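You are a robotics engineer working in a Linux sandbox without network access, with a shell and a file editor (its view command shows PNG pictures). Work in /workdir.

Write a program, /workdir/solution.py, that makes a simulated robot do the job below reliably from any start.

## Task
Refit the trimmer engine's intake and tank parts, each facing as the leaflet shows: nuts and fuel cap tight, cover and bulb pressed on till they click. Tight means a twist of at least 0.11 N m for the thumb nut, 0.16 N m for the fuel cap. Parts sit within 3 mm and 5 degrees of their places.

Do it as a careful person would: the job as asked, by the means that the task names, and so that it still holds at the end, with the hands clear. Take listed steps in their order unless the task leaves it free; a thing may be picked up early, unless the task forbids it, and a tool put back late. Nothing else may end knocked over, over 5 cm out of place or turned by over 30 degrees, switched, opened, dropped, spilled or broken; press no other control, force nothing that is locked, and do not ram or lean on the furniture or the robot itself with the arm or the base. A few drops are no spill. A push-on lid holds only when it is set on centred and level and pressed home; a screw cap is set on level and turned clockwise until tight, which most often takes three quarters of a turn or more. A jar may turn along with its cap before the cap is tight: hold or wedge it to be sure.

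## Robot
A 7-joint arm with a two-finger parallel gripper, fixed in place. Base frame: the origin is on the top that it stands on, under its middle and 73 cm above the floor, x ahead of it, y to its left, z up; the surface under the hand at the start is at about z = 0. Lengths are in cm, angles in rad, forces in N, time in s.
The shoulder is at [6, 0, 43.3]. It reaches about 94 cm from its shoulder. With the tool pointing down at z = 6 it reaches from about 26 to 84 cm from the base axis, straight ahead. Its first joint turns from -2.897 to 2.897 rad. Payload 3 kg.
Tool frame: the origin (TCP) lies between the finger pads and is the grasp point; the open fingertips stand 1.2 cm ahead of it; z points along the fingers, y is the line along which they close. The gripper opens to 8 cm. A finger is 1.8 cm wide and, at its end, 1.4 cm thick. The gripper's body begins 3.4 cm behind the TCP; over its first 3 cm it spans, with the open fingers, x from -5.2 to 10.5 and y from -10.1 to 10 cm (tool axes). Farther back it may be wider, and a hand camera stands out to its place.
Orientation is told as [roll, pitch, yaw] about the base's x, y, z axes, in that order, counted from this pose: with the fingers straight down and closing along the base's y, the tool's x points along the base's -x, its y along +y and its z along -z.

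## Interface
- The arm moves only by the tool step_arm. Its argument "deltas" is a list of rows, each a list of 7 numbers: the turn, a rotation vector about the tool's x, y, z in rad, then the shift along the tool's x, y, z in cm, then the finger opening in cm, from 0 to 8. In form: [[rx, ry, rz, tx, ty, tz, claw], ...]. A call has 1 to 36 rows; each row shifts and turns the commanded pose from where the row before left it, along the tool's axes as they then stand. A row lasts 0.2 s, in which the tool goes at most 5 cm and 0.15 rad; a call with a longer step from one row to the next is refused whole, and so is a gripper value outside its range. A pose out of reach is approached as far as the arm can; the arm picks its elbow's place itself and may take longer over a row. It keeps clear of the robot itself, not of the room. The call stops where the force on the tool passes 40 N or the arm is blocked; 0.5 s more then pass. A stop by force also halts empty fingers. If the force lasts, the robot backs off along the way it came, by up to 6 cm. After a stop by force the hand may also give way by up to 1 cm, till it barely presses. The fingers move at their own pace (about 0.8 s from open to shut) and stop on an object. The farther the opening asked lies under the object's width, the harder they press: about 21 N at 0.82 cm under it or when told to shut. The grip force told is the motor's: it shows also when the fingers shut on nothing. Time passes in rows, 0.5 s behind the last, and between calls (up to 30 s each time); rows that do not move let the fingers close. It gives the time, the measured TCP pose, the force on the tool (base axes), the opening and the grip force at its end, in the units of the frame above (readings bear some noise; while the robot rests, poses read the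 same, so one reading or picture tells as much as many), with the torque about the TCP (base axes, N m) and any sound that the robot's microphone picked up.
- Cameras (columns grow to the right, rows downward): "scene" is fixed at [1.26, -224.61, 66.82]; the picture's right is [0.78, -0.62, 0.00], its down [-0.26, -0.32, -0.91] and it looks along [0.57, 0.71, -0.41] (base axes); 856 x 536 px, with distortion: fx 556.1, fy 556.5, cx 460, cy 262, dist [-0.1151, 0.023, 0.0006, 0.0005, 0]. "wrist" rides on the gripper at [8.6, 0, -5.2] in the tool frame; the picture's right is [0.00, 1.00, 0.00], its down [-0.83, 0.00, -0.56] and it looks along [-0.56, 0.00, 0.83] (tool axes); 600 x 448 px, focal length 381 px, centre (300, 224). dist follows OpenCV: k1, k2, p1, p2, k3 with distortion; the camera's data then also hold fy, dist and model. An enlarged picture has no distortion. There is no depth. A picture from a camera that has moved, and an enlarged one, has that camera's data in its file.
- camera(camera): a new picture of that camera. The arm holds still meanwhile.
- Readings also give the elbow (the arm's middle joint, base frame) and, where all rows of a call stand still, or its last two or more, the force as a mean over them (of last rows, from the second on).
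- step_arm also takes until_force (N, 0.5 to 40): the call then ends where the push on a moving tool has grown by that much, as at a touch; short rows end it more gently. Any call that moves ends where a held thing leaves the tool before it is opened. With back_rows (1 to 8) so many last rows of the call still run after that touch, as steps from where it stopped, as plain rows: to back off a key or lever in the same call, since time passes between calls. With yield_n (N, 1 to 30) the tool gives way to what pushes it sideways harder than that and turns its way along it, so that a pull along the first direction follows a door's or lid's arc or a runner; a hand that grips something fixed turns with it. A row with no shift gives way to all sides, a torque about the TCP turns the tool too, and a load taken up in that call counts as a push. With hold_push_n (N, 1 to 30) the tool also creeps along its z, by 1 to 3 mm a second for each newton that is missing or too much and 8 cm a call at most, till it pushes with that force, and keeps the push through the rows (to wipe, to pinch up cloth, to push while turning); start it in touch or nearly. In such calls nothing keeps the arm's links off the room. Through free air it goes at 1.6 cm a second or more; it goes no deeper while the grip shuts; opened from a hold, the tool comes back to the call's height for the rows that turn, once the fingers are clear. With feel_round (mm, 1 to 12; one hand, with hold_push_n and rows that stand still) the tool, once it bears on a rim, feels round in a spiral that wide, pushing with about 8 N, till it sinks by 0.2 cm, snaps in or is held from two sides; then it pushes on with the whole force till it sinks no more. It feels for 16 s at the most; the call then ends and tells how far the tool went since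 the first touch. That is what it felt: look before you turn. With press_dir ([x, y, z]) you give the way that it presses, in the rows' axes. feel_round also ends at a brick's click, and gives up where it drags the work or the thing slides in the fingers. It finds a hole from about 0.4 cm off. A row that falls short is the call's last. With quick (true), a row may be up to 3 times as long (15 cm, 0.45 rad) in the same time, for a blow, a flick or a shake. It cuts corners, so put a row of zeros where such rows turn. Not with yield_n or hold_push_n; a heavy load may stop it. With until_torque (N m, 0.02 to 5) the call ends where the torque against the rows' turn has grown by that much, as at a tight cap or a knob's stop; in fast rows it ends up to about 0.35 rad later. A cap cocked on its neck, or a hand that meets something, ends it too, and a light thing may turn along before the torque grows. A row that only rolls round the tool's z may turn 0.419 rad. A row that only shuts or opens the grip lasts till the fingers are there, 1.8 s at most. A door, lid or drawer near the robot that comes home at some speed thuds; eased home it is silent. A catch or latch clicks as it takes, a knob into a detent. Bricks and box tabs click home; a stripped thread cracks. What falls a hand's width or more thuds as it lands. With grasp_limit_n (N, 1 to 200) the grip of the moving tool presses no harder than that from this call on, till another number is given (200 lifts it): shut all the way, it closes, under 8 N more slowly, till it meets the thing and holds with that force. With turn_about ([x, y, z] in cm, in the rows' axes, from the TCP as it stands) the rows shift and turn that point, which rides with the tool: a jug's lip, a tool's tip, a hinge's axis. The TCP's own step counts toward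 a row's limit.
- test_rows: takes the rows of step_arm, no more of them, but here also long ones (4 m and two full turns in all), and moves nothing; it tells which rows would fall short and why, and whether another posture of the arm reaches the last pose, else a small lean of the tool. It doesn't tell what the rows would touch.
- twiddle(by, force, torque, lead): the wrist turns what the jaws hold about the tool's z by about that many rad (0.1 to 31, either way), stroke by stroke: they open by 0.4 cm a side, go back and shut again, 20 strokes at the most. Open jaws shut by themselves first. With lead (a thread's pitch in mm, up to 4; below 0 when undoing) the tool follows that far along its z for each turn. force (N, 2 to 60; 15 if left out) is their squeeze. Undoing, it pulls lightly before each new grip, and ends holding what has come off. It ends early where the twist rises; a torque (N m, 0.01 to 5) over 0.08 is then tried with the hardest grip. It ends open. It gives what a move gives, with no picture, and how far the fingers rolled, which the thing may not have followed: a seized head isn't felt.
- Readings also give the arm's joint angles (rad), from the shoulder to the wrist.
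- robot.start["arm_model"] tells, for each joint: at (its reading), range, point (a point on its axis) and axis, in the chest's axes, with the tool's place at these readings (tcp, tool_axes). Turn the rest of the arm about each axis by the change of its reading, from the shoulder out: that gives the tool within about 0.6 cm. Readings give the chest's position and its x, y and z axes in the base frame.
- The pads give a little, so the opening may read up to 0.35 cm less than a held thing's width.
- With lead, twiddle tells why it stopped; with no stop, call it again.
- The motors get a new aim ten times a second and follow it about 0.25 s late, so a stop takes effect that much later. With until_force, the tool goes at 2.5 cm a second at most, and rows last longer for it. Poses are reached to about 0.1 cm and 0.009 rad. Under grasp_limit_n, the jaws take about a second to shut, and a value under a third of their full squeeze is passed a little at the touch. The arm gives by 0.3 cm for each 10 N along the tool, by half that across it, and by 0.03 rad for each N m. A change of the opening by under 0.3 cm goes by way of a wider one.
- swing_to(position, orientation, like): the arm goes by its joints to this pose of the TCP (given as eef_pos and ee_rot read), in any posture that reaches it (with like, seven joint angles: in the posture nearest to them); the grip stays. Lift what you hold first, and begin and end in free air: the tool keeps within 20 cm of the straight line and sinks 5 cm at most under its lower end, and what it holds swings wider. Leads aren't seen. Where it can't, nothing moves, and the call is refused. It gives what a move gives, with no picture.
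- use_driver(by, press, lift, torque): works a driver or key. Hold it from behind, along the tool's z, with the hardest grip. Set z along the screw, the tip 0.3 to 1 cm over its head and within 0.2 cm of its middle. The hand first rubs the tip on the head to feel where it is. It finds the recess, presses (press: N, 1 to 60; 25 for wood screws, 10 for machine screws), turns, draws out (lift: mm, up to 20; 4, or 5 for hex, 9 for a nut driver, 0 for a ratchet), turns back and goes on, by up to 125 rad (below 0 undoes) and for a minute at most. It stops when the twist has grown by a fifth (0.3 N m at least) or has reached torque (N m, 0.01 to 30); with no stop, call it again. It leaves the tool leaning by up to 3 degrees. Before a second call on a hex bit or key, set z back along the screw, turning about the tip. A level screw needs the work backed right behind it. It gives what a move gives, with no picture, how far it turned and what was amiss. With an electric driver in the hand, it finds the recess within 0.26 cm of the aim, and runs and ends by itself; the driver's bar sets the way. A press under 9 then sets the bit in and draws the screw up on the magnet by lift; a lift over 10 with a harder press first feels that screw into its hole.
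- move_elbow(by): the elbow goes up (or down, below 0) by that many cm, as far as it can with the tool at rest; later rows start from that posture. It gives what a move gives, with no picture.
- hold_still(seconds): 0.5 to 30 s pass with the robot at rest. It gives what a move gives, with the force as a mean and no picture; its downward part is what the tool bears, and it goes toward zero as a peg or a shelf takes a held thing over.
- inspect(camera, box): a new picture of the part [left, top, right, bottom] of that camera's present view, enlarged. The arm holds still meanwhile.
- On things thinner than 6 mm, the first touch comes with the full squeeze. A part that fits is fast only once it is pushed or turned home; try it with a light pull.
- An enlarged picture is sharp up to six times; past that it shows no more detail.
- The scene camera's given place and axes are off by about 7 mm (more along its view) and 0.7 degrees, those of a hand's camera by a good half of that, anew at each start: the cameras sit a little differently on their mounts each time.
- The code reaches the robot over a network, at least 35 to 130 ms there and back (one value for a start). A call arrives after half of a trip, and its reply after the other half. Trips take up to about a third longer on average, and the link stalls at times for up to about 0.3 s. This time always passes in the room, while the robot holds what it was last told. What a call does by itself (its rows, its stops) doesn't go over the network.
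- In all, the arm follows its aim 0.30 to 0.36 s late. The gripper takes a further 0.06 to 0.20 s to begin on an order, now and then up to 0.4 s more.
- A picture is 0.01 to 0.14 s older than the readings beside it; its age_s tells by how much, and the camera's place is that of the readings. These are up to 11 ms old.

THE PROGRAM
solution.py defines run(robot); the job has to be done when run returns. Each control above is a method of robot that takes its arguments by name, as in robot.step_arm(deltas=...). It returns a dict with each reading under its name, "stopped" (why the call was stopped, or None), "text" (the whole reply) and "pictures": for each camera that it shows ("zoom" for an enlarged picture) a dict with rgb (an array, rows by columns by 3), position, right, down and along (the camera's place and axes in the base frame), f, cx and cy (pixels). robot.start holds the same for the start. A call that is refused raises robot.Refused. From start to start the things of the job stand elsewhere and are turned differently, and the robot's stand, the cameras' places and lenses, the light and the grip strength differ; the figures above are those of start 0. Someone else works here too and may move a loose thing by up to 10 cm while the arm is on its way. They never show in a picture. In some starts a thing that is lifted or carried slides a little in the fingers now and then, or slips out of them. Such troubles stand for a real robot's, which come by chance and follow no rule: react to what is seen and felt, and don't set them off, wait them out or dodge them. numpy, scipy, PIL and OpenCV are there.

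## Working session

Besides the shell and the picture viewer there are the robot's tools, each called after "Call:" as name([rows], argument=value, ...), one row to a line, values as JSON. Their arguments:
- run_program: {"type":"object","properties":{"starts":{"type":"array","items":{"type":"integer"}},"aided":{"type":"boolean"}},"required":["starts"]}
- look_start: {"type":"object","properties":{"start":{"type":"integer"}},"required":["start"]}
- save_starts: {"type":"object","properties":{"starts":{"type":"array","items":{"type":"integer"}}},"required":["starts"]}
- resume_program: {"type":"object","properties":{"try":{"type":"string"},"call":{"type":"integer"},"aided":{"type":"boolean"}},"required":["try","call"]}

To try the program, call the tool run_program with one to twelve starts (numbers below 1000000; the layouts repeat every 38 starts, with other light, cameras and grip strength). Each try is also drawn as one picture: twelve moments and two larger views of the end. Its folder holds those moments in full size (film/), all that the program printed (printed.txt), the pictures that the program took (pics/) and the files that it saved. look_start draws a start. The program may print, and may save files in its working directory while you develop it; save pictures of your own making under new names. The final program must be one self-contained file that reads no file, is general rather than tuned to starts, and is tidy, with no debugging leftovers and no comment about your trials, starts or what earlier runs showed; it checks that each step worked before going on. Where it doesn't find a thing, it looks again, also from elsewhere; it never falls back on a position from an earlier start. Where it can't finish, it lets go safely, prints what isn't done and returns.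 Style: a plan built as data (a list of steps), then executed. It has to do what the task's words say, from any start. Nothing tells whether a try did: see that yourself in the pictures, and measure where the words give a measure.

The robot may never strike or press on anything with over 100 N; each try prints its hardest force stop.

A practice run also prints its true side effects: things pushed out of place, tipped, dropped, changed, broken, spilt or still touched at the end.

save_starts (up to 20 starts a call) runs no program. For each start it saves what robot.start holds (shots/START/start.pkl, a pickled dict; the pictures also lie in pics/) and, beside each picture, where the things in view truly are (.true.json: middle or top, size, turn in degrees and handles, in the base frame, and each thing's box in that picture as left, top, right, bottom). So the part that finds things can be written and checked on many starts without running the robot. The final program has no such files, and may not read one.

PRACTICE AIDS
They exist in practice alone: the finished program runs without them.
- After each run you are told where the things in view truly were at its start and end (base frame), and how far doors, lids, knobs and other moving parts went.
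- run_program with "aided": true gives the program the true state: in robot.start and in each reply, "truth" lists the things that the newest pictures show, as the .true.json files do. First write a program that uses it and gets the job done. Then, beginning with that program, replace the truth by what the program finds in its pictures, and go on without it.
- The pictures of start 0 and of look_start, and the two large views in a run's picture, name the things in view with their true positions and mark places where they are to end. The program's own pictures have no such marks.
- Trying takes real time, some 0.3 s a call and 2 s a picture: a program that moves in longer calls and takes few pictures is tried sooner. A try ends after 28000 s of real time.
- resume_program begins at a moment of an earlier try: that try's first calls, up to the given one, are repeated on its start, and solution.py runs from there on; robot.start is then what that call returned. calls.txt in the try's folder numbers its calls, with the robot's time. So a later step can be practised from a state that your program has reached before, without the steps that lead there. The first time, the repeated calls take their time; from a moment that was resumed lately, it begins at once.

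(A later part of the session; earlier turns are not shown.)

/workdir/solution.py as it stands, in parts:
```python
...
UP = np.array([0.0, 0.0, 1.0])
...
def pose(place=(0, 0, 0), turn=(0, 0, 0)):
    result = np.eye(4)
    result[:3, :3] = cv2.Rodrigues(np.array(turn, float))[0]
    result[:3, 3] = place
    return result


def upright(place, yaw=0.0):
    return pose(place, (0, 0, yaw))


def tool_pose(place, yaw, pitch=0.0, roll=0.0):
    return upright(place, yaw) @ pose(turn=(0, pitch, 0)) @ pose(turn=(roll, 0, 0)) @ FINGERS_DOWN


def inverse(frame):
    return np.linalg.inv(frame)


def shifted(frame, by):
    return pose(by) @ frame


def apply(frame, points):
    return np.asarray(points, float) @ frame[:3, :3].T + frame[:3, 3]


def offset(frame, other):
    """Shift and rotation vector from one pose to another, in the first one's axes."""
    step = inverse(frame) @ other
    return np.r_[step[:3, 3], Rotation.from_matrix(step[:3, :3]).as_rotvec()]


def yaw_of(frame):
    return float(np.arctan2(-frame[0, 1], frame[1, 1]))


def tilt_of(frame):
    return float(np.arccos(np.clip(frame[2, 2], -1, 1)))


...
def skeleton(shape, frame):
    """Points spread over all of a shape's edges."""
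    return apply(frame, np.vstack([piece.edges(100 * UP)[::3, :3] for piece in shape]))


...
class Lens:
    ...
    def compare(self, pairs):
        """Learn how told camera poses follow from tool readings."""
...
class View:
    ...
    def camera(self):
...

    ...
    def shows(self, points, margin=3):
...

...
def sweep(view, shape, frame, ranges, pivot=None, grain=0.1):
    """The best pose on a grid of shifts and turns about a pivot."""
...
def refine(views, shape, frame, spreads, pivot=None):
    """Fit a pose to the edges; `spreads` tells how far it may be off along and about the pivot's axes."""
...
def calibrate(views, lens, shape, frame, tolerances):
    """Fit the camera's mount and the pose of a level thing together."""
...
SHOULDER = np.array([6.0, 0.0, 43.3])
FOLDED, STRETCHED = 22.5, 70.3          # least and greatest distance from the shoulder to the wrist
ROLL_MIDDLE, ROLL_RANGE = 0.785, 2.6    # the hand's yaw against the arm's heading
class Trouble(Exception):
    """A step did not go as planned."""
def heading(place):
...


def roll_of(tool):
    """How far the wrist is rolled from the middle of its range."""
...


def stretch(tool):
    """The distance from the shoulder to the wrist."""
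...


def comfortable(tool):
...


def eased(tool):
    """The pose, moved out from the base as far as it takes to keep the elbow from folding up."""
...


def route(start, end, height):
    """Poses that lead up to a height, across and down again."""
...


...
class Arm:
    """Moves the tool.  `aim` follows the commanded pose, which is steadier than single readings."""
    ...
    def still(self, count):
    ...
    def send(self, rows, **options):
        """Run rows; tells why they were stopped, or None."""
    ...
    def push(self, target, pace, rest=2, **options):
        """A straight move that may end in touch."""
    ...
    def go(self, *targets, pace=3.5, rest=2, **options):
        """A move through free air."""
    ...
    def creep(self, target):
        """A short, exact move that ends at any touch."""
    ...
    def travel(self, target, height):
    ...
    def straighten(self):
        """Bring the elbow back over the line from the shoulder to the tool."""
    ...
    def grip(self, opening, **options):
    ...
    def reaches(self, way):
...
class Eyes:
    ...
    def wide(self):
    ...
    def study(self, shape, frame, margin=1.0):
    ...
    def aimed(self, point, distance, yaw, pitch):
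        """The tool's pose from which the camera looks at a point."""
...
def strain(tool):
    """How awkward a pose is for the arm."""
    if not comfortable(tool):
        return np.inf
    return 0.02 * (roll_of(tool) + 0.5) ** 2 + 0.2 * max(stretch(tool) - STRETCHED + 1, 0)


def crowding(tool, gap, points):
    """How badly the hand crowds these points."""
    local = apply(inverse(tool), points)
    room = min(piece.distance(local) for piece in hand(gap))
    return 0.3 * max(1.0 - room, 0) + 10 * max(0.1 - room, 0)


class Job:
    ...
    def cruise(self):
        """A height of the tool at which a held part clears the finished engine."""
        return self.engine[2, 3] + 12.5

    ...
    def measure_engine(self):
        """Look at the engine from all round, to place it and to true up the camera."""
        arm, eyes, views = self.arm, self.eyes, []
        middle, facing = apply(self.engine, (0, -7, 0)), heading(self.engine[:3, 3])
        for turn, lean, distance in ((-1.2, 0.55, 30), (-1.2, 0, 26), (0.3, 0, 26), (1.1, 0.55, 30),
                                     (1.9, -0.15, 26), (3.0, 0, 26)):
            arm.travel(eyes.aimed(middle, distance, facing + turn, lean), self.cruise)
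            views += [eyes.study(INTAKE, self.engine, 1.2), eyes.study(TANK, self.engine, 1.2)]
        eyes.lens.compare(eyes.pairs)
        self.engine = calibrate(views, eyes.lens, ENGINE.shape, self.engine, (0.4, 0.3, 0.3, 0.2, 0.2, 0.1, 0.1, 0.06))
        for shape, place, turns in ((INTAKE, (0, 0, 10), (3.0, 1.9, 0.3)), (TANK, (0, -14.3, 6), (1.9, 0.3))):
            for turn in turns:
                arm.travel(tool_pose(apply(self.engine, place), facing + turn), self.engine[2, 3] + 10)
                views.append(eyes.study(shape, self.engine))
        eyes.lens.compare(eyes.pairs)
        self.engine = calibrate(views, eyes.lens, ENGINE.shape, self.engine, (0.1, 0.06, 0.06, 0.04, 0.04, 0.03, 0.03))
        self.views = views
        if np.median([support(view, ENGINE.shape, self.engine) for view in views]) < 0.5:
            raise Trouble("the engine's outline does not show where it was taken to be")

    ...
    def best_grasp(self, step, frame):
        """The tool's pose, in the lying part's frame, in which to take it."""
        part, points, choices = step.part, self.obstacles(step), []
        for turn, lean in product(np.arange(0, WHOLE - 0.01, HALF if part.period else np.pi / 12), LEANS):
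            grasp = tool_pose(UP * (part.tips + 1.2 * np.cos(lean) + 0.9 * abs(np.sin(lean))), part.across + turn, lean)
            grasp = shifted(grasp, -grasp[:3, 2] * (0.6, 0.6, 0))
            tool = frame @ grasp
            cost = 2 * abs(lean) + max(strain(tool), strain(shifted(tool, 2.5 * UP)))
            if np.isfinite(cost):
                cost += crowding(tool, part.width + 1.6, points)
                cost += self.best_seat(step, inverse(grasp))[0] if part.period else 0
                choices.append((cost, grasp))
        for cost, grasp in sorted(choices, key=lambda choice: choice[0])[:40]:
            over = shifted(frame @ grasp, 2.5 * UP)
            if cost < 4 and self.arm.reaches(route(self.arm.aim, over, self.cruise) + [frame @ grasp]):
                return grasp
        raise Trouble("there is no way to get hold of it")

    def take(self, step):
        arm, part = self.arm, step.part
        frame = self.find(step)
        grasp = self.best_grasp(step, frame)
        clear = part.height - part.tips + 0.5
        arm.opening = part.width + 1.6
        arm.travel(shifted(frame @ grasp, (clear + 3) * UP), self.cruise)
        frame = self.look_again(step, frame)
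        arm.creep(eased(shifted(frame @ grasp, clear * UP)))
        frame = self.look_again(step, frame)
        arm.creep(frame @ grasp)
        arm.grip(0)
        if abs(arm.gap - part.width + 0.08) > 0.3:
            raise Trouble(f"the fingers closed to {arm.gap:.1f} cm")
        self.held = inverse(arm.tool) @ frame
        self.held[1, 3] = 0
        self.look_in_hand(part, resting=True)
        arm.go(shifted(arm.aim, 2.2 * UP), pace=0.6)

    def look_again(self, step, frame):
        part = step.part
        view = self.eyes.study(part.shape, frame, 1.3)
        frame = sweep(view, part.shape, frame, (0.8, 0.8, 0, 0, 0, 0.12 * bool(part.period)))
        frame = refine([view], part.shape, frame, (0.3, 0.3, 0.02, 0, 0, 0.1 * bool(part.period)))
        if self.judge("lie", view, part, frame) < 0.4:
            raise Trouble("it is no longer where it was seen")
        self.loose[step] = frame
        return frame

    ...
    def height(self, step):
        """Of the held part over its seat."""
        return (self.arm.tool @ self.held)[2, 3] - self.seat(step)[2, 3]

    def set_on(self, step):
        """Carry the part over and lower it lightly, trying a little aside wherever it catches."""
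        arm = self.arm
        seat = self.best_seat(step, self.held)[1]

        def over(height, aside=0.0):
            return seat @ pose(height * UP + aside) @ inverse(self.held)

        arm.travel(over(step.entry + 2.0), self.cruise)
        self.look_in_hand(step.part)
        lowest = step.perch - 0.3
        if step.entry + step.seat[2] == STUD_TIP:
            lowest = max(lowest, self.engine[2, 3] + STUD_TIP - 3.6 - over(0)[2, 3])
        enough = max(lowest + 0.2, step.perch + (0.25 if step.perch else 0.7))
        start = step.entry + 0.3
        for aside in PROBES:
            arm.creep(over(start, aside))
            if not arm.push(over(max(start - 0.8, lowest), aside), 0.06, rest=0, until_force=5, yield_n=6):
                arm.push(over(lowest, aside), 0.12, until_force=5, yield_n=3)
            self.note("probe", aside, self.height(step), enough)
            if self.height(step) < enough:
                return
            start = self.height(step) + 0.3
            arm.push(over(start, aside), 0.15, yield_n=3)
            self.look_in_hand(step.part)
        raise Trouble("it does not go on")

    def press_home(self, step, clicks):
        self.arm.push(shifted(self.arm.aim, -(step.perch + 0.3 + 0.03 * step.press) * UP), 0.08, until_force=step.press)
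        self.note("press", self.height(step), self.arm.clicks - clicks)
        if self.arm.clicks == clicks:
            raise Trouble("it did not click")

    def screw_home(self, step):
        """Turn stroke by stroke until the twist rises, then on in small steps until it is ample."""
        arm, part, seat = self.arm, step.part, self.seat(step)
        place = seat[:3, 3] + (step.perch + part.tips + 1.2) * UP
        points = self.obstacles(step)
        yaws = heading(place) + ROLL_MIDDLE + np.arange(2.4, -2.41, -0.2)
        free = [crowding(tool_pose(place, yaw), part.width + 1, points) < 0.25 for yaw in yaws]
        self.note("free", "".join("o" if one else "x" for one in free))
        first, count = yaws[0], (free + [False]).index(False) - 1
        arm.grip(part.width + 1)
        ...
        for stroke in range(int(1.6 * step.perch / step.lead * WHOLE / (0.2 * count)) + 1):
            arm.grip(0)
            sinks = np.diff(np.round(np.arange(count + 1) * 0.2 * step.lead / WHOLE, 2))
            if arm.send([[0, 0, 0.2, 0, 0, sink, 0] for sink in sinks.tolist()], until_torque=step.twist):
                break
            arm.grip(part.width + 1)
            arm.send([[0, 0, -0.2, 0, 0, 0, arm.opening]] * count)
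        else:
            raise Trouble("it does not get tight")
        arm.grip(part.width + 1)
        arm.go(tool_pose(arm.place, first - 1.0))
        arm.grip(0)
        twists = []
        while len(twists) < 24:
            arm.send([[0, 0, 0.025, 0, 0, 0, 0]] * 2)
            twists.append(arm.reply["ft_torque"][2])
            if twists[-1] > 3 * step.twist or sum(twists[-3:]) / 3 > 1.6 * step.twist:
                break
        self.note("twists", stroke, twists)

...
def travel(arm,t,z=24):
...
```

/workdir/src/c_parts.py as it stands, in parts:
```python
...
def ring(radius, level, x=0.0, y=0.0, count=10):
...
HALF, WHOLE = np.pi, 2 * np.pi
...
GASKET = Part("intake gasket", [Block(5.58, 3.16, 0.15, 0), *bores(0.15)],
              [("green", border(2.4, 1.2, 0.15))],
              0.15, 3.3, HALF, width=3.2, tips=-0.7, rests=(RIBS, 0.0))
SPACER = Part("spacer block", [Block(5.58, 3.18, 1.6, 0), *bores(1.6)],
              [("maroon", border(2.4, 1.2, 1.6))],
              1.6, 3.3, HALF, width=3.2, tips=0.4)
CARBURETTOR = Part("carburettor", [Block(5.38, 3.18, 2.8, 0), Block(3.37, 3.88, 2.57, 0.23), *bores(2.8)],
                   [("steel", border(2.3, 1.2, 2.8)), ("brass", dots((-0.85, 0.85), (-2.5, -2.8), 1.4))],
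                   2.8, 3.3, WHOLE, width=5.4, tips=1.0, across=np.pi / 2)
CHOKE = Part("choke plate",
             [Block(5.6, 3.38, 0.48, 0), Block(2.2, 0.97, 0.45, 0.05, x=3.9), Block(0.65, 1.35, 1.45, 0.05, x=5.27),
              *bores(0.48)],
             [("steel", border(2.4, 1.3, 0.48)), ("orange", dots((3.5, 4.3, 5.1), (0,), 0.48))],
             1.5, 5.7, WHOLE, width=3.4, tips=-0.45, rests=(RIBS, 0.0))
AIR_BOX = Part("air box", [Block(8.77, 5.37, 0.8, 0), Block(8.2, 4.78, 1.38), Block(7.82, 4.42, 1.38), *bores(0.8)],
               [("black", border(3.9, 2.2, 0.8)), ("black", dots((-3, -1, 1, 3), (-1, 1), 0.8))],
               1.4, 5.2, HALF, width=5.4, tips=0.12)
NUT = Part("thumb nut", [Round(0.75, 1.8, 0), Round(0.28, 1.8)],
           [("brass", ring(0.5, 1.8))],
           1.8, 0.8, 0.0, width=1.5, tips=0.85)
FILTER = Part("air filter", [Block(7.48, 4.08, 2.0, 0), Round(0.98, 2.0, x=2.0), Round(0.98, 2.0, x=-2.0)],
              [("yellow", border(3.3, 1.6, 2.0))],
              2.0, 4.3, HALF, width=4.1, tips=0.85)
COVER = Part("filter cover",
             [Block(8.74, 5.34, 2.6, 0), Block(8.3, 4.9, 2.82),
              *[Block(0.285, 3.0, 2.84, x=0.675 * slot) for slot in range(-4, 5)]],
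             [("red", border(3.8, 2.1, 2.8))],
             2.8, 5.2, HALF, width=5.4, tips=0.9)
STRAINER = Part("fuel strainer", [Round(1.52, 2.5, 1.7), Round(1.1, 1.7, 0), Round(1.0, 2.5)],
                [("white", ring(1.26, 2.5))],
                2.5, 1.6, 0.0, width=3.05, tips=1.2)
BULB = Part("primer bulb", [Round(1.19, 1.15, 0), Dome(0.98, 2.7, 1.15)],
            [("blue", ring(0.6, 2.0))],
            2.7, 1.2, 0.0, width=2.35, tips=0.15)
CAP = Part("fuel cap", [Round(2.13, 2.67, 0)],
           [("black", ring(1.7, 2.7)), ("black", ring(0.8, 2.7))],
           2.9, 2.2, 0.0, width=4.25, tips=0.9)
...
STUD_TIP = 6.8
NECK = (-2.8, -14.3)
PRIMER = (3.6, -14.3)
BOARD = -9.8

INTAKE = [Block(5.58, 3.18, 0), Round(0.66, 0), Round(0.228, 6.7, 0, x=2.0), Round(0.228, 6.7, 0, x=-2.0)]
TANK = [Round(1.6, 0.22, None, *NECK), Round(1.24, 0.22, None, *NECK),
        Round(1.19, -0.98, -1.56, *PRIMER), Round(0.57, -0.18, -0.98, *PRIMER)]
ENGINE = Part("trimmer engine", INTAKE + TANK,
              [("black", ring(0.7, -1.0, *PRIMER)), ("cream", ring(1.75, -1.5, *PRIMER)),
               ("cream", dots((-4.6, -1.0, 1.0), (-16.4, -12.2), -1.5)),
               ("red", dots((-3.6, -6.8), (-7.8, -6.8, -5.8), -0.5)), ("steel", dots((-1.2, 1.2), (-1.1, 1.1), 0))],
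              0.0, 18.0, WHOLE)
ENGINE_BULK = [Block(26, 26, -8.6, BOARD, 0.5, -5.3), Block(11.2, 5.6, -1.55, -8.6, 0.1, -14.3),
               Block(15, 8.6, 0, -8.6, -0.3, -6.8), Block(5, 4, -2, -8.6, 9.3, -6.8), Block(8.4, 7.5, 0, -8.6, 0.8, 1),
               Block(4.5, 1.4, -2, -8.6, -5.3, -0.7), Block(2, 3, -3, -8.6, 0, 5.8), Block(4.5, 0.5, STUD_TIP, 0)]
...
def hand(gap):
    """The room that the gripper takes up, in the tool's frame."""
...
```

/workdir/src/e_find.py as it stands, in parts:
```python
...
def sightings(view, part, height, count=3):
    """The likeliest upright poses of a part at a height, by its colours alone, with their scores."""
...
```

```bash
cd /workdir; cat > src/g_plan.py <<'EOF'
# ---------------------------------------------------------------- the plan

@dataclass(frozen=True, eq=False)
class Step:
    part: Part
    seat: tuple             # where the part's origin belongs, in the engine's frame
    entry: float            # height over the seat at which it first meets the engine
    perch: float = 0.0      # height over the seat at which it rests until it is fastened
    press: float = 0.0      # the push with which it is made to click
    twist: float = 0.0      # N m at which it is tight
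    lead: float = 0.0       # of its thread
    in_box: bool = False    # it lines up with the air box, which the nuts may have turned a little


BOX_SEAT, FLOOR = 5.0, 5.8

PLAN = [
    Step(GASKET, (0, 0, 0.0), entry=STUD_TIP),
    Step(SPACER, (0, 0, 0.15), entry=STUD_TIP - 0.15),
    Step(CARBURETTOR, (0, 0, 1.75), entry=STUD_TIP - 1.75),
    Step(CHOKE, (0, 0, 4.55), entry=STUD_TIP - 4.55),
    Step(AIR_BOX, (0, 0, BOX_SEAT), entry=STUD_TIP - BOX_SEAT),
    Step(NUT, (2.0, 0, FLOOR), entry=STUD_TIP - FLOOR, perch=0.54, twist=0.11, lead=0.08),
    Step(NUT, (-2.0, 0, FLOOR), entry=STUD_TIP - FLOOR, perch=0.54, twist=0.11, lead=0.08),
    Step(FILTER, (0, 0, FLOOR), entry=1.8, in_box=True),
    Step(COVER, (0, 0, FLOOR), entry=2.0, perch=0.58, press=20, in_box=True),
    Step(STRAINER, (*NECK, -1.45), entry=1.7),
    Step(BULB, (*PRIMER, -1.0), entry=0.85, perch=0.2, press=12),
    Step(CAP, (*NECK, -1.33), entry=2.4, perch=0.61, twist=0.16, lead=0.3),
]


EOF
cat > src/h_job.py <<'EOF'
# ---------------------------------------------------------------- the job

ATTEMPTS = 5
LEANS = (0.0, 0.1, -0.1, 0.2, -0.2, 0.3, -0.3, 0.4, -0.4, 0.5, -0.5, 0.6, -0.6)
PROBES = [np.zeros(3), np.zeros(3), *ring(0.12, 0, count=6), *ring(0.24, 0, count=12)]
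LOOKOUTS = ((-24, -7), (24, -7), (-14, -20), (14, -20), (-14, 5), (14, 5), (0, -7), (36, -7))


def strain(tool):
    """How awkward a pose is for the arm."""
    if not comfortable(tool):
        return np.inf
    return 0.02 * (roll_of(tool) + 0.5) ** 2 + 0.2 * max(stretch(tool) - STRETCHED + 1, 0)


def crowding(tool, gap, points):
    """How badly the hand crowds these points."""
    local = apply(inverse(tool), points)
    room = min(piece.distance(local) for piece in hand(gap))
    return 0.3 * max(1.0 - room, 0) + 10 * max(0.1 - room, 0)


def fit_level(view, part, frame, reach):
    """Fit a level part that lies within so many cm of a pose; gives the pose and its support."""
    turn = bool(part.period) * min(reach / part.radius, 0.25)
    frame = sweep(view, part.shape, frame, (reach, reach, 0, 0, 0, turn))
    frame = refine([view], part.shape, frame, (0.3, 0.3, 0.02, 0, 0, turn / 2))
    return frame, support(view, part.shape, frame)


class Job:
    def __init__(self, robot):
        self.arm = Arm(robot)
        self.eyes = Eyes(robot, self.arm)
        self.engine = None
        self.box = None         # the engine's frame as the tightened air box gives it
        self.loose = {}         # step: pose in which its part was last seen lying
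        self.done = []
        self.held = None        # pose of the held part in the tool's frame

    @property
    def cruise(self):
        """A height of the tool at which a held part clears the finished engine."""
        return self.engine[2, 3] + 12.5

    def seat(self, step):
        return (self.box if step.in_box else self.engine) @ pose(step.seat)

    # ------------------------------------------------------------ looking round

    def look_down(self, point, distance, height):
        """A wide picture of a spot on the bench, or None if the arm cannot get over it."""
        for lean in (0.5, 0.4, 0.3, 0.15, 0.0, 0.7):
            tool = self.eyes.aimed(point, distance, heading(point), lean)
            if comfortable(tool) and self.arm.reaches(route(self.arm.aim, tool, height)):
                self.arm.travel(tool, height)
                return self.eyes.wide()
        return None

    def find_engine(self):
        for reach, angle in product((50, 35), (0, 0.7, -0.7, 1.3, -1.3)):
            view = self.look_down(apply(upright(SHOULDER * (1, 1, 0), angle), (reach, 0, 0)), 55, 40)
            for score, frame in sightings(view, ENGINE, BOARD_TOP - BOARD, 2) if view else []:
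                if score > 0.2:
                    self.engine, fit = fit_level(self.eyes.study(ENGINE.shape, frame, 2), ENGINE, frame, 1.5)
                    if fit > 0.3 and self.measure_engine():
                        return
        raise Trouble("the engine is not to be seen")

    def measure_engine(self):
        """Look at the engine from all round, to place it and to true up the camera."""
        arm, eyes, views = self.arm, self.eyes, []
        middle, facing = apply(self.engine, (0, -7, 0)), heading(self.engine[:3, 3])
        for turn, lean, distance in ((-1.2, 0.55, 30), (-1.2, 0, 26), (0.3, 0, 26), (1.1, 0.55, 30),
                                     (1.9, -0.15, 26), (3.0, 0, 26)):
            arm.travel(eyes.aimed(middle, distance, facing + turn, lean), self.cruise)
            views += [eyes.study(INTAKE, self.engine, 1.8), eyes.study(TANK, self.engine, 1.8)]
        eyes.lens.compare(eyes.pairs)
        places = [sweep(view, TANK, self.engine, (2, 2, 0, 0, 0, 0))[:3, 3] for view in views[1::2]]
        self.engine[:3, 3] = np.median(places, 0)
        self.engine = calibrate(views, eyes.lens, ENGINE.shape, self.engine, (0.4, 0.3, 0.3, 0.2, 0.2, 0.1, 0.1, 0.06))
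        if np.median([support(view, ENGINE.shape, self.engine) for view in views]) < 0.45:
            eyes.lens.mount = np.eye(4)
            return False
        for shape, place, turns in ((INTAKE, (0, 0, 10), (3.0, 1.9, 0.3)), (TANK, (0, -14.3, 6), (1.9, 0.3))):
            for turn in turns:
                arm.travel(tool_pose(apply(self.engine, place), facing + turn), self.engine[2, 3] + 10)
                views.append(eyes.study(shape, self.engine))
        eyes.lens.compare(eyes.pairs)
        self.engine = calibrate(views, eyes.lens, ENGINE.shape, self.engine, (0.1, 0.06, 0.06, 0.04, 0.04, 0.03, 0.03))
        return True

    def measure_box(self):
        frame, views = self.engine @ pose(BOX_SEAT * UP), []
        for turn in (HALF, HALF / 2, -HALF / 2, 0):
            tool = tool_pose(frame[:3, 3] + 6 * UP, yaw_of(frame) + turn)
            if comfortable(tool):
                self.arm.travel(tool, tool[2, 3])
                views.append(self.eyes.study(AIR_BOX.shape, frame))
        frame = refine(views, AIR_BOX.shape, frame, (0.15, 0.15, 0.03, 0, 0, 0.05))
        self.box = frame @ pose(-BOX_SEAT * UP)

    def survey(self):
        """Find the parts that are still to be fitted, looking from one place after another."""
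        self.loose = {}
        for spot in LOOKOUTS:
            missing = [step for step in PLAN if step not in self.done and step not in self.loose]
            if not missing:
                return
            view = self.look_down(apply(self.engine, (*spot, BOARD)), 42, self.cruise)
            for step in missing if view else []:
                self.spot(step, view)

    def spot(self, step, view):
        part, found = step.part, []
        for rest in part.rests:
            for score, frame in sightings(view, part, self.engine[2, 3] + BOARD + rest, 4):
                if score > 0.25 and self.vacant(frame) and view.shows(skeleton(part.shape, frame)).all():
                    frame, fit = fit_level(self.eyes.study(part.shape, frame, 1.5), part, frame, 0.9)
                    if fit > 0.5:
                        found.append((fit, frame))
                        break
        if found:
            self.loose[step] = max(found, key=lambda one: one[0])[1]

    def vacant(self, frame):
        """Whether no known thing stands at this place."""
        local = apply(inverse(self.engine), frame[None, :3, 3])
        return (ENGINE_BULK[0].distance(local * (1, 1, 0) + BOARD * UP) > 0.01 and
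                all(np.linalg.norm(frame[:2, 3] - other[:2, 3]) > 0.8 * step.part.radius + 0.7
                    for step, other in self.loose.items()))

    # ------------------------------------------------------------ taking a part

    def obstacles(self, step):
        things = [(ENGINE_BULK, self.engine)] + [(other.part.shape, self.seat(other)) for other in self.done]
        things += [(other.part.shape, frame) for other, frame in self.loose.items() if other is not step]
        return np.vstack([skeleton(shape, frame) for shape, frame in things])

    def best_seat(self, step, held):
        """Of the turns in which the part fits its seat, the one that suits the hand best, after its cost."""
        points, choices = self.obstacles(step), []
        for turn in np.arange(0, WHOLE - 0.01, step.part.period or np.pi / 12):
            seat = self.seat(step) @ upright((0, 0, 0), turn)
            tool = seat @ inverse(held)
            choices.append((strain(tool) + (0 if step.part.period else crowding(tool, step.part.width, points)), seat))
        return min(choices, key=lambda choice: choice[0])

    def best_grasp(self, step, frame):
        """The tool's pose, in the lying part's frame, in which to take it."""
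        part, points, choices = step.part, self.obstacles(step), []
        for turn, lean in product(np.arange(0, WHOLE - 0.01, HALF if part.period else np.pi / 12), LEANS):
            grasp = tool_pose(UP * (part.tips + 1.2 * np.cos(lean) + 0.9 * abs(np.sin(lean))), part.across + turn, lean)
            grasp = shifted(grasp, -grasp[:3, 2] * (0.6, 0.6, 0))
            tool = frame @ grasp
            cost = 2 * abs(lean) + max(strain(tool), strain(shifted(tool, 2.5 * UP)))
            if np.isfinite(cost):
                cost += crowding(tool, part.width + 1.6, points)
                cost += self.best_seat(step, inverse(grasp))[0] if part.period else 0
                choices.append((cost, grasp))
        for cost, grasp in sorted(choices, key=lambda choice: choice[0])[:40]:
            over = shifted(frame @ grasp, 2.5 * UP)
            if cost < 4 and self.arm.reaches(route(self.arm.aim, over, self.cruise) + [frame @ grasp]):
                return grasp
        raise Trouble("there is no way to get hold of it")

    def take(self, step):
        arm, part = self.arm, step.part
        if step not in self.loose:
            self.survey()
        if step not in self.loose:
            raise Trouble("it is not to be seen")
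        frame = self.loose[step]
        grasp = self.best_grasp(step, frame)
        clear = part.height - part.tips + 0.5
        arm.opening = part.width + 1.6
        arm.travel(shifted(frame @ grasp, (clear + 3) * UP), self.cruise)
        frame = self.look_again(step)
        arm.creep(eased(shifted(frame @ grasp, clear * UP)))
        frame = self.look_again(step)
        arm.creep(frame @ grasp)
        arm.grip(0)
        if not self.holds(part):
            raise Trouble(f"the fingers closed to {arm.gap:.1f} cm")
        self.held = inverse(arm.tool) @ frame
        self.held[1, 3] = 0
        self.look_in_hand(part)
        arm.go(shifted(arm.aim, 2.2 * UP), pace=0.6)

    def holds(self, part):
        return self.arm.opening == 0 and abs(self.arm.gap - part.width + 0.08) < 0.3

    def look_again(self, step):
        part, frame = step.part, self.loose[step]
        self.loose[step], fit = fit_level(self.eyes.study(part.shape, frame, 1.3), part, frame, 0.8)
        if fit < 0.5:
            raise Trouble("it is no longer where it was seen")
        return self.loose[step]

    def look_in_hand(self, part):
        """Measure how the part sits between the fingers, where it may have slid."""
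        view = self.eyes.study(part.shape, self.arm.tool @ self.held)
        tool = view.tool
        kept = refine([view], part.shape, tool @ self.held, (0.1, 0.03, 0.005, 0.003, 0.002, 0.005), tool)
        slid = sweep(view, part.shape, tool @ self.held, (1.0, 0, 1.0, 0, 0.3, 0), tool)
        slid = refine([view], part.shape, slid, (0.3, 0.03, 0.3, 0.005, 0.1, 0.005), tool)
        fits = [support(view, part.shape, frame) for frame in (kept, slid)]
        if max(fits) < 0.35 or not self.holds(part):
            raise Trouble("it does not sit between the fingers as it should")
        self.held = inverse(tool) @ (slid if fits[1] > fits[0] + 0.08 else kept)

    # ------------------------------------------------------------ fitting it

    def height(self, step):
        """Of the held part over its seat."""
        return (self.arm.tool @ self.held)[2, 3] - self.seat(step)[2, 3]

    def set_on(self, step):
        """Carry the part over and lower it lightly, trying a little aside wherever it catches."""
        arm = self.arm
        seat = self.best_seat(step, self.held)[1]

        def over(height, aside=0.0):
            return seat @ pose(height * UP + aside) @ inverse(self.held)

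        arm.travel(over(step.entry + 2.0), self.cruise)
        start, clicks = step.entry + 0.3, arm.clicks
        for aside in PROBES:
            self.look_in_hand(step.part)
            lowest = -0.2 if step.press else step.perch - 0.3
            if np.isclose(step.entry + step.seat[2], STUD_TIP):
                lowest = max(lowest, self.engine[2, 3] + STUD_TIP - 3.6 - over(0)[2, 3])
            arm.creep(over(start, aside))
            if not arm.push(over(max(start - 0.8, lowest), aside), 0.06, rest=0, until_force=5, yield_n=6):
                arm.push(over(lowest, aside), 0.12, until_force=5, yield_n=3)
            if self.height(step) < max(lowest + 0.2, step.perch + (0.25 if step.perch else 0.7)):
                return
            if step.press and arm.clicks > clicks:
                return
            start = self.height(step) + 0.3
            arm.push(over(start, aside), 0.15, yield_n=3)
        raise Trouble("it does not go on")

    def press_home(self, step, clicks):
        arm = self.arm
        for turn in (0, 0.015, -0.03):
            if arm.clicks > clicks:
                break
            arm.push(arm.aim @ upright((0, 0, 0), turn), 0.1)
            arm.send(arm.still(4), hold_push_n=step.press, feel_round=3, press_dir=(-arm.aim[2, :3]).tolist())
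        arm.push(shifted(arm.aim, -0.8 * UP), 0.06, until_force=step.press / 2)
        if arm.clicks == clicks and self.height(step) > 0.15:
            raise Trouble("it did not click")

    def screw_home(self, step):
        """Turn stroke by stroke until the twist rises, then on in small steps until it is ample."""
        arm, part = self.arm, step.part
        place = self.seat(step)[:3, 3] + (step.perch + part.tips + 1.2) * UP
        first, count = self.stroke(step, place)
        arm.grip(part.width + 1)
        arm.creep(shifted(arm.aim, (part.height - part.tips + 0.3) * UP))
        arm.go(tool_pose((*place[:2], arm.place[2]), first))
        arm.creep(tool_pose(place, first))
        depths = np.minimum(np.arange(0, 2 * step.perch + step.lead, 0.2 * step.lead / WHOLE), step.perch).round(2)
        for done in range(0, len(depths) - count, count):
            arm.grip(0)
            if not self.holds(part):
                raise Trouble("it is not on its thread")
            sinks = np.diff(depths[done:done + count + 1]).tolist()
            if arm.send([[0, 0, 0.2, 0, 0, sink, 0] for sink in sinks], until_torque=step.twist):
                arm.grip(part.width + 1)
                arm.go(tool_pose(arm.place, first - 0.8))
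                arm.grip(0)
                if self.tighten(step):
                    return
            arm.grip(part.width + 1)
            arm.go(tool_pose((*place[:2], arm.place[2]), first))
        raise Trouble("it does not get tight")

    def stroke(self, step, place):
        """The yaw at which the longest free stroke begins, and its length in rows of 0.2 rad."""
        points = self.obstacles(step)
        yaws = heading(place) + ROLL_MIDDLE + np.arange(2.4, -2.41, -0.2)
        free = [crowding(tool_pose(place - step.perch * UP, yaw), step.part.width + 1, points) < 0.3 for yaw in yaws]
        lengths = [(free[first:] + [False]).index(False) for first in range(len(free))]
        if max(lengths) < 8:
            raise Trouble("there is no room to turn it")
        return yaws[np.argmax(lengths)], max(lengths) - 1

    def tighten(self, step):
        twists = []
        while len(twists) < 24:
            self.arm.send([[0, 0, 0.025, 0, 0, 0, 0]] * 2)
            twists.append(self.arm.reply["ft_torque"][2])
            if twists[-1] > 3 * step.twist or sum(twists[-3:]) / 3 > 1.6 * step.twist:
                return True
        return np.mean(twists[-6:]) > step.twist

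    def let_go(self, step):
        arm = self.arm
        arm.grip(step.part.width + 1.2)
        self.held = None
        top = self.seat(step)[2, 3] + max(step.entry, step.part.height)
        arm.go(shifted(arm.aim, (top + 3.5 - arm.place[2]) * UP), pace=0.8)

    def seated(self, step):
        part, seat = step.part, self.seat(step)
        self.arm.grip(8)
        view = self.eyes.study(part.shape, seat, 1.3)
        frame = refine([view], part.shape, seat, (0.1, 0.1, 0.2, 0.02, 0.02, 0.03))
        error = offset(seat, frame)
        return (support(view, part.shape, frame) > 0.35 and
                np.linalg.norm(error[:3]) < 0.3 and np.linalg.norm(error[3:]) < 0.08)

    def fit(self, step):
        if step.in_box and self.box is None:
            self.measure_box()
        self.take(step)
        clicks = self.arm.clicks
        self.set_on(step)
        if step.press:
            self.press_home(step, clicks)
        if step.twist:
            self.screw_home(step)
        self.let_go(step)
        if not self.seated(step):
            raise Trouble("it does not sit in its place")

    def rest(self):
        place = apply(self.engine, (0, -7, 14))
        self.arm.travel(tool_pose(place, heading(place) + 0.3), self.cruise)
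        self.arm.straighten()

    def free_hand(self, step):
        """Put a held part back where it lay and draw the open hand clear."""
        arm = self.arm
        if self.held is not None and self.holds(step.part):
            arm.push(shifted(arm.aim, max(self.cruise - arm.place[2], 0) * UP), 0.3, yield_n=3)
            tool = self.loose[step] @ inverse(self.held)
            arm.travel(shifted(tool, 2.5 * UP), self.cruise)
            arm.push(shifted(tool, -0.3 * UP), 0.12, until_force=4)
        self.held = None
        arm.grip(max(arm.gap, step.part.width) + 1)
        self.rest()
        arm.grip(8)

    def carry_out(self, step):
        for attempt in range(ATTEMPTS):
            try:
                self.fit(step)
                break
            except Trouble as trouble:
                print(f"{step.part.name}: {trouble}")
                self.free_hand(step)
                self.loose = {}
        else:
            raise Trouble(f"the {step.part.name} could not be fitted")
        self.done.append(step)
        del self.loose[step]
        self.rest()


def run(robot):
    job = Job(robot)
    try:
        job.find_engine()
        for step in PLAN:
            job.carry_out(step)
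        print("All parts are fitted.")
    except (Trouble, robot.Refused) as trouble:
        print(f"Stopped: {trouble}. Not done:", ", ".join(step.part.name for step in PLAN if step not in job.done))
EOF
sed -i 's/^BOARD = -9.8$/BOARD = -9.8\nBOARD_TOP = 1.2     # over the bench/' src/c_parts.py
cat > dev/trace.py <<'EOF'


import pickle, sys as _sys, time as _time
np.set_printoptions(suppress=True,precision=3,linewidth=170)
LOG=open('log.txt','w')
def log(*a): print(*a,file=LOG,flush=True)
SKIP=('time','eef_pos','ee_rot','force','ft_torque','finger_gap','gripper_force','joint angles','elbow','chest','joints allow','mean force')
_note=Arm.note
def note(self,r):
    log('    .',r['time'],r['eef_pos'],r['ee_rot'],'F',r.get('mean force',r['force']),'T',r['ft_torque'],'g',r['finger_gap'],r['gripper_force'],'q',np.round(r['joint angles'],2).tolist(),[l for l in r['text'].split('\n') if not l.startswith(SKIP)] or '')
    return _note(self,r)
Arm.note=note
REC=[]; PICS=[]; JOB=[]; _view=Eyes.view
def t_view(self,p):
    v=_view(self,p); v.number=len(PICS); PICS.append(dict(p,rgb=cv2.imencode('.png',p['rgb'][...,:3])[1],gap=v.gap,tool=self.arm.tool)); return v
Eyes.view=t_view
ALL={id(p.shape):p for p in [s.part for s in PLAN]+[ENGINE]}
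_support=support
def support(view,shape,frame,*a,**k):
    s=_support(view,shape,frame,*a,**k); f=_sys._getframe(1)
    while not 'self' in f.f_locals and f.f_back: f=f.f_back
    tag=f.f_code.co_name; name=ALL[id(shape)].name if id(shape) in ALL else '?'
    if tag!='measure_engine': log('SEE',tag,name,'pic',view.number,round(s,2),frame[:3,3],'yaw',round(np.degrees(yaw_of(frame)),1),'tilt',round(np.degrees(tilt_of(frame)),1))
    REC.append((tag,name,view.number,s,frame)); return s
def wrap_method(name):
    old=getattr(Job,name)
    def new(self,*a,**k):
        what=a[0].part.name if a and isinstance(a[0],Step) else ''
        if name=='fit': log('STEP',what)
        h=self.held
        try: r=old(self,*a,**k)
        except Trouble as t:
            if not getattr(t,'seen',0):
                t.seen=1; log('TROUBLE',name,what,t)
            raise
        extra=''
        if name=='look_in_hand' and h is not None: extra=offset(np.eye(4),self.held@inverse(h))
        if name=='measure_engine': extra=(self.engine[:3,3],round(np.degrees(yaw_of(self.engine)),2),offset(np.eye(4),self.eyes.lens.mount))
        if name=='measure_box': extra=offset(self.engine,self.box)
        log('DID',name,what,r if np.isscalar(r) or isinstance(r,tuple) else '',extra); return r
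    setattr(Job,name,new)
for _n in 'measure_engine measure_box survey take look_in_hand height set_on press_home screw_home stroke tighten let_go seated fit free_hand carry_out recover right_up search'.split():
    if hasattr(Job,_n): wrap_method(_n)
_init=Job.__init__
def t_init(self,robot): JOB.append(self); _init(self,robot)
Job.__init__=t_init
_run=run
def run(robot):
    try: _run(robot)
    finally:
        job=JOB[0]; log('CPU',_time.process_time()); pickle.dump((REC,PICS,job.eyes.lens.__dict__,job.engine,job.box),open('rec.pkl','wb'))
EOF
cat > mkt.sh <<'EOF'
#!/bin/bash
cd /workdir; cat src/*.py dev/trace.py ${1:+dev/$1.py} > solution.py; python3 -c "import ast;ast.parse(open('solution.py').read())"
EOF
chmod +x mkt.sh; ./mkt.sh; df -h /workdir | tail -1; du -sh runs/021_start1
```

```text
/dev/vda        252G  2.0G   80G   3% /
56M	runs/021_start1
```

Call:
run_program(starts=[0,3,4,5], aided=true)

```text
start 0: the program ran to its end; ended at 576 s after 455 calls; force stops 0; side effects: none; picture: runs/025_start0/film.png
truly, at the start (base frame, cm): intake gasket middle [38.0, -15.0, 3.1], turned 45.0 degrees; spacer block middle [37.5, 0.0, 2.0], turned 45.0 degrees; carburettor middle [29.2, -7.9, 2.6], turned 45.0 degrees; choke plate middle [44.2, -8.8, 3.8], turned 45.0 degrees; air box middle [25.5, 4.2, 1.9], turned 45.0 degrees; air filter middle [68.9, 30.8, 2.2], turned 45.0 degrees; fuel strainer middle [83.4, 30.4, 2.5], turned 45.0 degrees; thumb nut middle [73.2, 20.2, 2.1], turned 45.0 degrees; thumb nut middle [77.4, 24.4, 2.1], turned 45.0 degrees; filter cover middle [61.5, 38.9, 2.6], turned 45.0 degrees; fuel cap middle [77.8, 38.2, 2.7], turned 45.0 degrees; primer bulb middle [71.1, 44.9, 2.6], turned 45.0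 degrees; leaflet middle [35.4, 44.0, 13.3], turned 52.0 degrees
truly, at the end (base frame, cm): intake gasket middle [46.1, 20.2, 11.1], turned 45.0 degrees; spacer block middle [46.1, 20.3, 11.9], turned 46.0 degrees; carburettor middle [46.3, 20.2, 14.1], turned 45.0 degrees; choke plate middle [47.2, 21.2, 16.3], turned 45.0 degrees; air box middle [46.2, 20.3, 16.7], turned 45.0 degrees; air filter middle [68.9, 30.8, 2.2], turned 45.0 degrees; fuel strainer middle [83.4, 30.4, 2.5], turned 45.0 degrees; thumb nut middle [47.6, 21.7, 18.2], turned 132.0 degrees; thumb nut middle [77.4, 24.4, 2.1], turned 44.0 degrees; filter cover middle [61.5, 38.9, 2.6], turned 45.0 degrees; fuel cap middle [77.8, 38.2, 2.7], turned 45.0 degrees; primer bulb middle [71.1, 44.9, 2.6], turned 45.0 degrees; trimmer engine middle [50.4, 16.8, 9.5], turned 45.0 degrees; brown work board middle [50.9, 15.6, 1.5], turned 45.0 degrees; leaflet middle [35.4, 44.0, 13.3], turned 52.0 degrees
truly, parts that move: white mailer left front ear turns from 90 (shut) to 0 (open) degrees: -0 at the start, -0 to -0 on the way, -0 at the end; white mailer front wall turns from 90 (shut) to 0 (open) degrees: 0 at the start, 0 to 0 on the way, 0 at the end
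thumb nut: it is no longer where it was seen
thumb nut: there is no room to turn it
thumb nut: a move was cut short (stopped in row 6: the force on the tool changed by as much as was asked; the commanded pose now lies on the row's line, as far along as the tool got)
thumb nut: a move was cut short (stopped in row 7: the force on the tool changed by as much as was asked; the commanded pose now lies on the row's line, as far along as the tool got)
thumb nut: a move was cut short (stopped in row 7: the force on the tool changed by as much as was asked; the commanded pose now lies on the row's line, as far along as the tool got)
Stopped: the thumb nut could not be fitted. Not done: thumb nut, thumb nut, air filter, filter cover, fuel strainer, primer bulb, fuel cap

start 3: the program ran to its end; ended at 155 s after 142 calls; force stops 0; side effects: none; picture: runs/025_start3/film.png
truly, at the start (base frame, cm): intake gasket middle [38.0, -15.0, 3.1], turned 45.0 degrees; spacer block middle [37.5, 0.0, 2.0], turned 45.0 degrees; carburettor middle [29.2, -7.9, 2.6], turned 45.0 degrees; choke plate middle [44.2, -8.8, 3.8], turned 45.0 degrees; air box middle [25.5, 4.2, 1.9], turned 45.0 degrees; air filter middle [68.9, 30.8, 2.2], turned 45.0 degrees; fuel strainer middle [83.4, 30.4, 2.5], turned 45.0 degrees; thumb nut middle [73.2, 20.2, 2.1], turned 45.0 degrees; thumb nut middle [77.4, 24.4, 2.1], turned 45.0 degrees; filter cover middle [61.5, 38.9, 2.6], turned 45.0 degrees; fuel cap middle [77.8, 38.2, 2.7], turned 45.0 degrees; primer bulb middle [71.1, 44.9, 2.6], turned 45.0 degrees; trimmer engine middle [50.4, 16.8, 9.5], turned 45.0 degrees
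truly, at the end (base frame, cm): intake gasket middle [38.0, -15.0, 3.1], turned 45.0 degrees; spacer block middle [37.5, 0.0, 2.0], turned 45.0 degrees; carburettor middle [29.2, -7.9, 2.6], turned 45.0 degrees; choke plate middle [44.2, -8.8, 3.8], turned 45.0 degrees; air box middle [25.5, 4.2, 1.9], turned 45.0 degrees; air filter middle [68.9, 30.8, 2.2], turned 45.0 degrees; fuel strainer middle [83.4, 30.4, 2.5], turned 45.0 degrees; filter cover middle [61.5, 38.9, 2.6], turned 45.0 degrees; fuel cap middle [77.8, 38.2, 2.7], turned 45.0 degrees; primer bulb middle [71.1, 44.9, 2.6], turned 45.0 degrees
Stopped: the engine is not to be seen. Not done: intake gasket, spacer block, carburettor, choke plate, air box, thumb nut, thumb nut, air filter, filter cover, fuel strainer, primer bulb, fuel cap

start 4: the program ran to its end; ended at 629 s after 480 calls; force stops 0; side effects: none; picture: runs/025_start4/film.png
truly, at the start (base frame, cm): intake gasket middle [38.0, -15.0, 3.1], turned 45.0 degrees; spacer block middle [37.5, 0.0, 2.0], turned 45.0 degrees; carburettor middle [29.2, -7.9, 2.6], turned 45.0 degrees; choke plate middle [44.2, -8.8, 3.8], turned 45.0 degrees; air box middle [25.5, 4.2, 1.9], turned 45.0 degrees; air filter middle [68.9, 30.8, 2.2], turned 45.0 degrees; fuel strainer middle [83.4, 30.4, 2.5], turned 45.0 degrees; thumb nut middle [73.2, 20.2, 2.1], turned 45.0 degrees; thumb nut middle [77.4, 24.4, 2.1], turned 45.0 degrees; filter cover middle [61.5, 38.9, 2.6], turned 45.0 degrees; fuel cap middle [77.8, 38.2, 2.7], turned 45.0 degrees; primer bulb middle [71.1, 44.9, 2.6], turned 45.0 degrees; trimmer engine middle [50.4, 16.8, 9.5], turned 45.0 degrees; brown work board middle [50.9, 15.6, 1.5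], turned 45.0 degrees; leaflet middle [26.4, 37.6, 13.3], turned 54.0 degrees
truly, at the end (base frame, cm): spacer block middle [46.1, 20.3, 11.9], turned 45.0 degrees; carburettor middle [46.3, 20.2, 14.1], turned 45.0 degrees; choke plate middle [47.1, 21.2, 16.3], turned 45.0 degrees; air box middle [46.1, 20.3, 16.7], turned 45.0 degrees; air filter middle [68.9, 30.8, 2.2], turned 45.0 degrees; fuel strainer middle [83.4, 30.4, 2.5], turned 45.0 degrees; thumb nut middle [47.5, 21.7, 18.2], turned 46.0 degrees; thumb nut middle [77.6, 24.6, 2.1], turned 45.0 degrees; filter cover middle [61.5, 38.9, 2.6], turned 45.0 degrees; fuel cap middle [77.8, 38.2, 2.7], turned 45.0 degrees; primer bulb middle [71.1, 44.9, 2.6], turned 45.0 degrees; trimmer engine middle [50.3, 16.8, 9.5], turned 45.0 degrees; brown work board middle [50.9, 15.6, 1.5], turned 45.0 degrees; leaflet middle [26.4, 37.6, 13.3], turned 54.0 degrees
thumb nut: there is no room to turn it
thumb nut: there is no room to turn it
thumb nut: there is no room to turn it
thumb nut: a move was cut short (stopped in row 7: the force on the tool changed by as much as was asked; the commanded pose now lies on the row's line, as far along as the tool got)
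thumb nut: a move was cut short (stopped in row 8: the force on the tool changed by as much as was asked; the commanded pose now lies on the row's line, as far along as the tool got)
Stopped: the thumb nut could not be fitted. Not done: thumb nut, thumb nut, air filter, filter cover, fuel strainer, primer bulb, fuel cap

start 5: the program ran to its end; ended at 639 s after 497 calls; force stops 0; side effects: none; picture: runs/025_start5/film.png
truly, at the start (base frame, cm): intake gasket middle [38.0, -15.0, 3.1], turned 45.0 degrees; spacer block middle [37.5, 0.0, 2.0], turned 45.0 degrees; carburettor middle [29.2, -7.9, 2.6], turned 45.0 degrees; choke plate middle [44.2, -8.8, 3.8], turned 45.0 degrees; air box middle [25.5, 4.2, 1.9], turned 45.0 degrees; air filter middle [68.9, 30.8, 2.2], turned 45.0 degrees; fuel strainer middle [83.4, 30.4, 2.5], turned 45.0 degrees; thumb nut middle [73.2, 20.2, 2.1], turned 45.0 degrees; thumb nut middle [77.4, 24.4, 2.1], turned 45.0 degrees; filter cover middle [61.5, 38.9, 2.6], turned 45.0 degrees; fuel cap middle [77.8, 38.2, 2.7], turned 45.0 degrees; primer bulb middle [71.1, 44.9, 2.6], turned 45.0 degrees; leaflet middle [24.0, 41.0, 13.3], turned 20.0 degrees; trimmer engine middle [50.4, 16.8, 9.5], turned 45.0 degrees; brown work board middle [50.9, 15.6, 1.5], turned 45.0 degrees
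truly, at the end (base frame, cm): spacer block middle [46.2, 20.3, 11.9], turned 45.0 degrees; carburettor middle [46.3, 20.2, 14.1], turned 45.0 degrees; choke plate middle [47.1, 21.2, 16.3], turned 45.0 degrees; air box middle [46.1, 20.3, 16.7], turned 45.0 degrees; air filter middle [68.9, 30.8, 2.2], turned 45.0 degrees; fuel strainer middle [83.4, 30.4, 2.5], turned 45.0 degrees; thumb nut middle [47.6, 21.7, 18.2], turned 45.0 degrees; thumb nut middle [77.3, 24.4, 2.1], turned 44.0 degrees; filter cover middle [61.5, 38.9, 2.6], turned 45.0 degrees; fuel cap middle [77.8, 38.2, 2.7], turned 45.0 degrees; primer bulb middle [71.1, 44.9, 2.6], turned 45.0 degrees; trimmer engine middle [50.4, 16.8, 9.5], turned 45.0 degrees; brown work board middle [50.9, 15.6, 1.5], turned 45.0 degrees; leaflet middle [24.0, 41.0, 13.3], turned 20.0 degrees
truly, parts that move: white mailer left front ear turns from 90 (shut) to 0 (open) degrees: -0 at the start, -0 to -0 on the way, -0 at the end; white mailer front wall turns from 90 (shut) to 0 (open) degrees: 0 at the start, 0 to 0 on the way, 0 at the end
thumb nut: there is no room to turn it
thumb nut: there is no room to turn it
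thumb nut: there is no room to turn it
thumb nut: a move was cut short (stopped in row 6: the force on the tool changed by as much as was asked; the commanded pose now lies on the row's line, as far along as the tool got)
thumb nut: a move was cut short (stopped in row 7: the force on the tool changed by as much as was asked; the commanded pose now lies on the row's line, as far along as the tool got)
Stopped: the thumb nut could not be fitted. Not done: thumb nut, thumb nut, air filter, filter cover, fuel strainer, primer bulb, fuel cap
```

```bash
cd /workdir; grep -H -E "TROUBLE|measure_|CPU" runs/025_*/log.txt | cut -c6-220
```

```text
025_start0/log.txt:DID measure_engine  True (array([46.166, 20.299, 10.956]), np.float64(45.0), array([ 0.156, -0.493, -0.512, -0.005,  0.002, -0.002]))
025_start0/log.txt:TROUBLE take thumb nut it is no longer where it was seen
025_start0/log.txt:TROUBLE stroke thumb nut there is no room to turn it
025_start0/log.txt:TROUBLE set_on thumb nut a move was cut short (stopped in row 6: the force on the tool changed by as much as was asked; the commanded pose now lies on the row's line, as far along as the tool got)
025_start0/log.txt:TROUBLE set_on thumb nut a move was cut short (stopped in row 7: the force on the tool changed by as much as was asked; the commanded pose now lies on the row's line, as far along as the tool got)
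025_start0/log.txt:TROUBLE set_on thumb nut a move was cut short (stopped in row 7: the force on the tool changed by as much as was asked; the commanded pose now lies on the row's line, as far along as the tool got)
025_start0/log.txt:TROUBLE carry_out thumb nut the thumb nut could not be fitted
025_start0/log.txt:CPU 34.634069111
025_start3/log.txt:DID measure_engine  False (array([46.338, 20.159, 10.938]), np.float64(46.0), array([0., 0., 0., 0., 0., 0.]))
025_start3/log.txt:DID measure_engine  False (array([48.775, 23.232, 10.874]), np.float64(30.21), array([0., 0., 0., 0., 0., 0.]))
025_start3/log.txt:DID measure_engine  False (array([46.333, 20.156, 10.939]), np.float64(45.99), array([0., 0., 0., 0., 0., 0.]))
025_start3/log.txt:DID measure_engine  False (array([46.63 , 20.542, 10.785]), np.float64(43.83), array([0., 0., 0., 0., 0., 0.]))
025_start3/log.txt:CPU 15.01618744
025_start4/log.txt:DID measure_engine  True (array([46.177, 20.309, 10.942]), np.float64(44.98), array([ 0.044,  0.139,  0.261, -0.007,  0.01 ,  0.003]))
025_start4/log.txt:TROUBLE stroke thumb nut there is no room to turn it
025_start4/log.txt:TROUBLE stroke thumb nut there is no room to turn it
025_start4/log.txt:TROUBLE stroke thumb nut there is no room to turn it
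025_start4/log.txt:TROUBLE set_on thumb nut a move was cut short (stopped in row 7: the force on the tool changed by as much as was asked; the commanded pose now lies on the row's line, as far along as the tool got)
025_start4/log.txt:TROUBLE set_on thumb nut a move was cut short (stopped in row 8: the force on the tool changed by as much as was asked; the commanded pose now lies on the row's line, as far along as the tool got)
025_start4/log.txt:TROUBLE carry_out thumb nut the thumb nut could not be fitted
025_start4/log.txt:CPU 35.094138446
025_start5/log.txt:DID measure_engine  False (array([46.167, 20.358, 11.177]), np.float64(44.95), array([0., 0., 0., 0., 0., 0.]))
025_start5/log.txt:DID measure_engine  True (array([46.179, 20.293, 10.954]), np.float64(45.05), array([-0.132, -0.459, -0.693, -0.004, -0.005, -0.003]))
025_start5/log.txt:TROUBLE stroke thumb nut there is no room to turn it
025_start5/log.txt:TROUBLE stroke thumb nut there is no room to turn it
025_start5/log.txt:TROUBLE stroke thumb nut there is no room to turn it
025_start5/log.txt:TROUBLE set_on thumb nut a move was cut short (stopped in row 6: the force on the tool changed by as much as was asked; the commanded pose now lies on the row's line, as far along as the tool got)
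025_start5/log.txt:TROUBLE set_on thumb nut a move was cut short (stopped in row 7: the force on the tool changed by as much as was asked; the commanded pose now lies on the row's line, as far along as the tool got)
025_start5/log.txt:TROUBLE carry_out thumb nut the thumb nut could not be fitted
025_start5/log.txt:CPU 38.698462846
```

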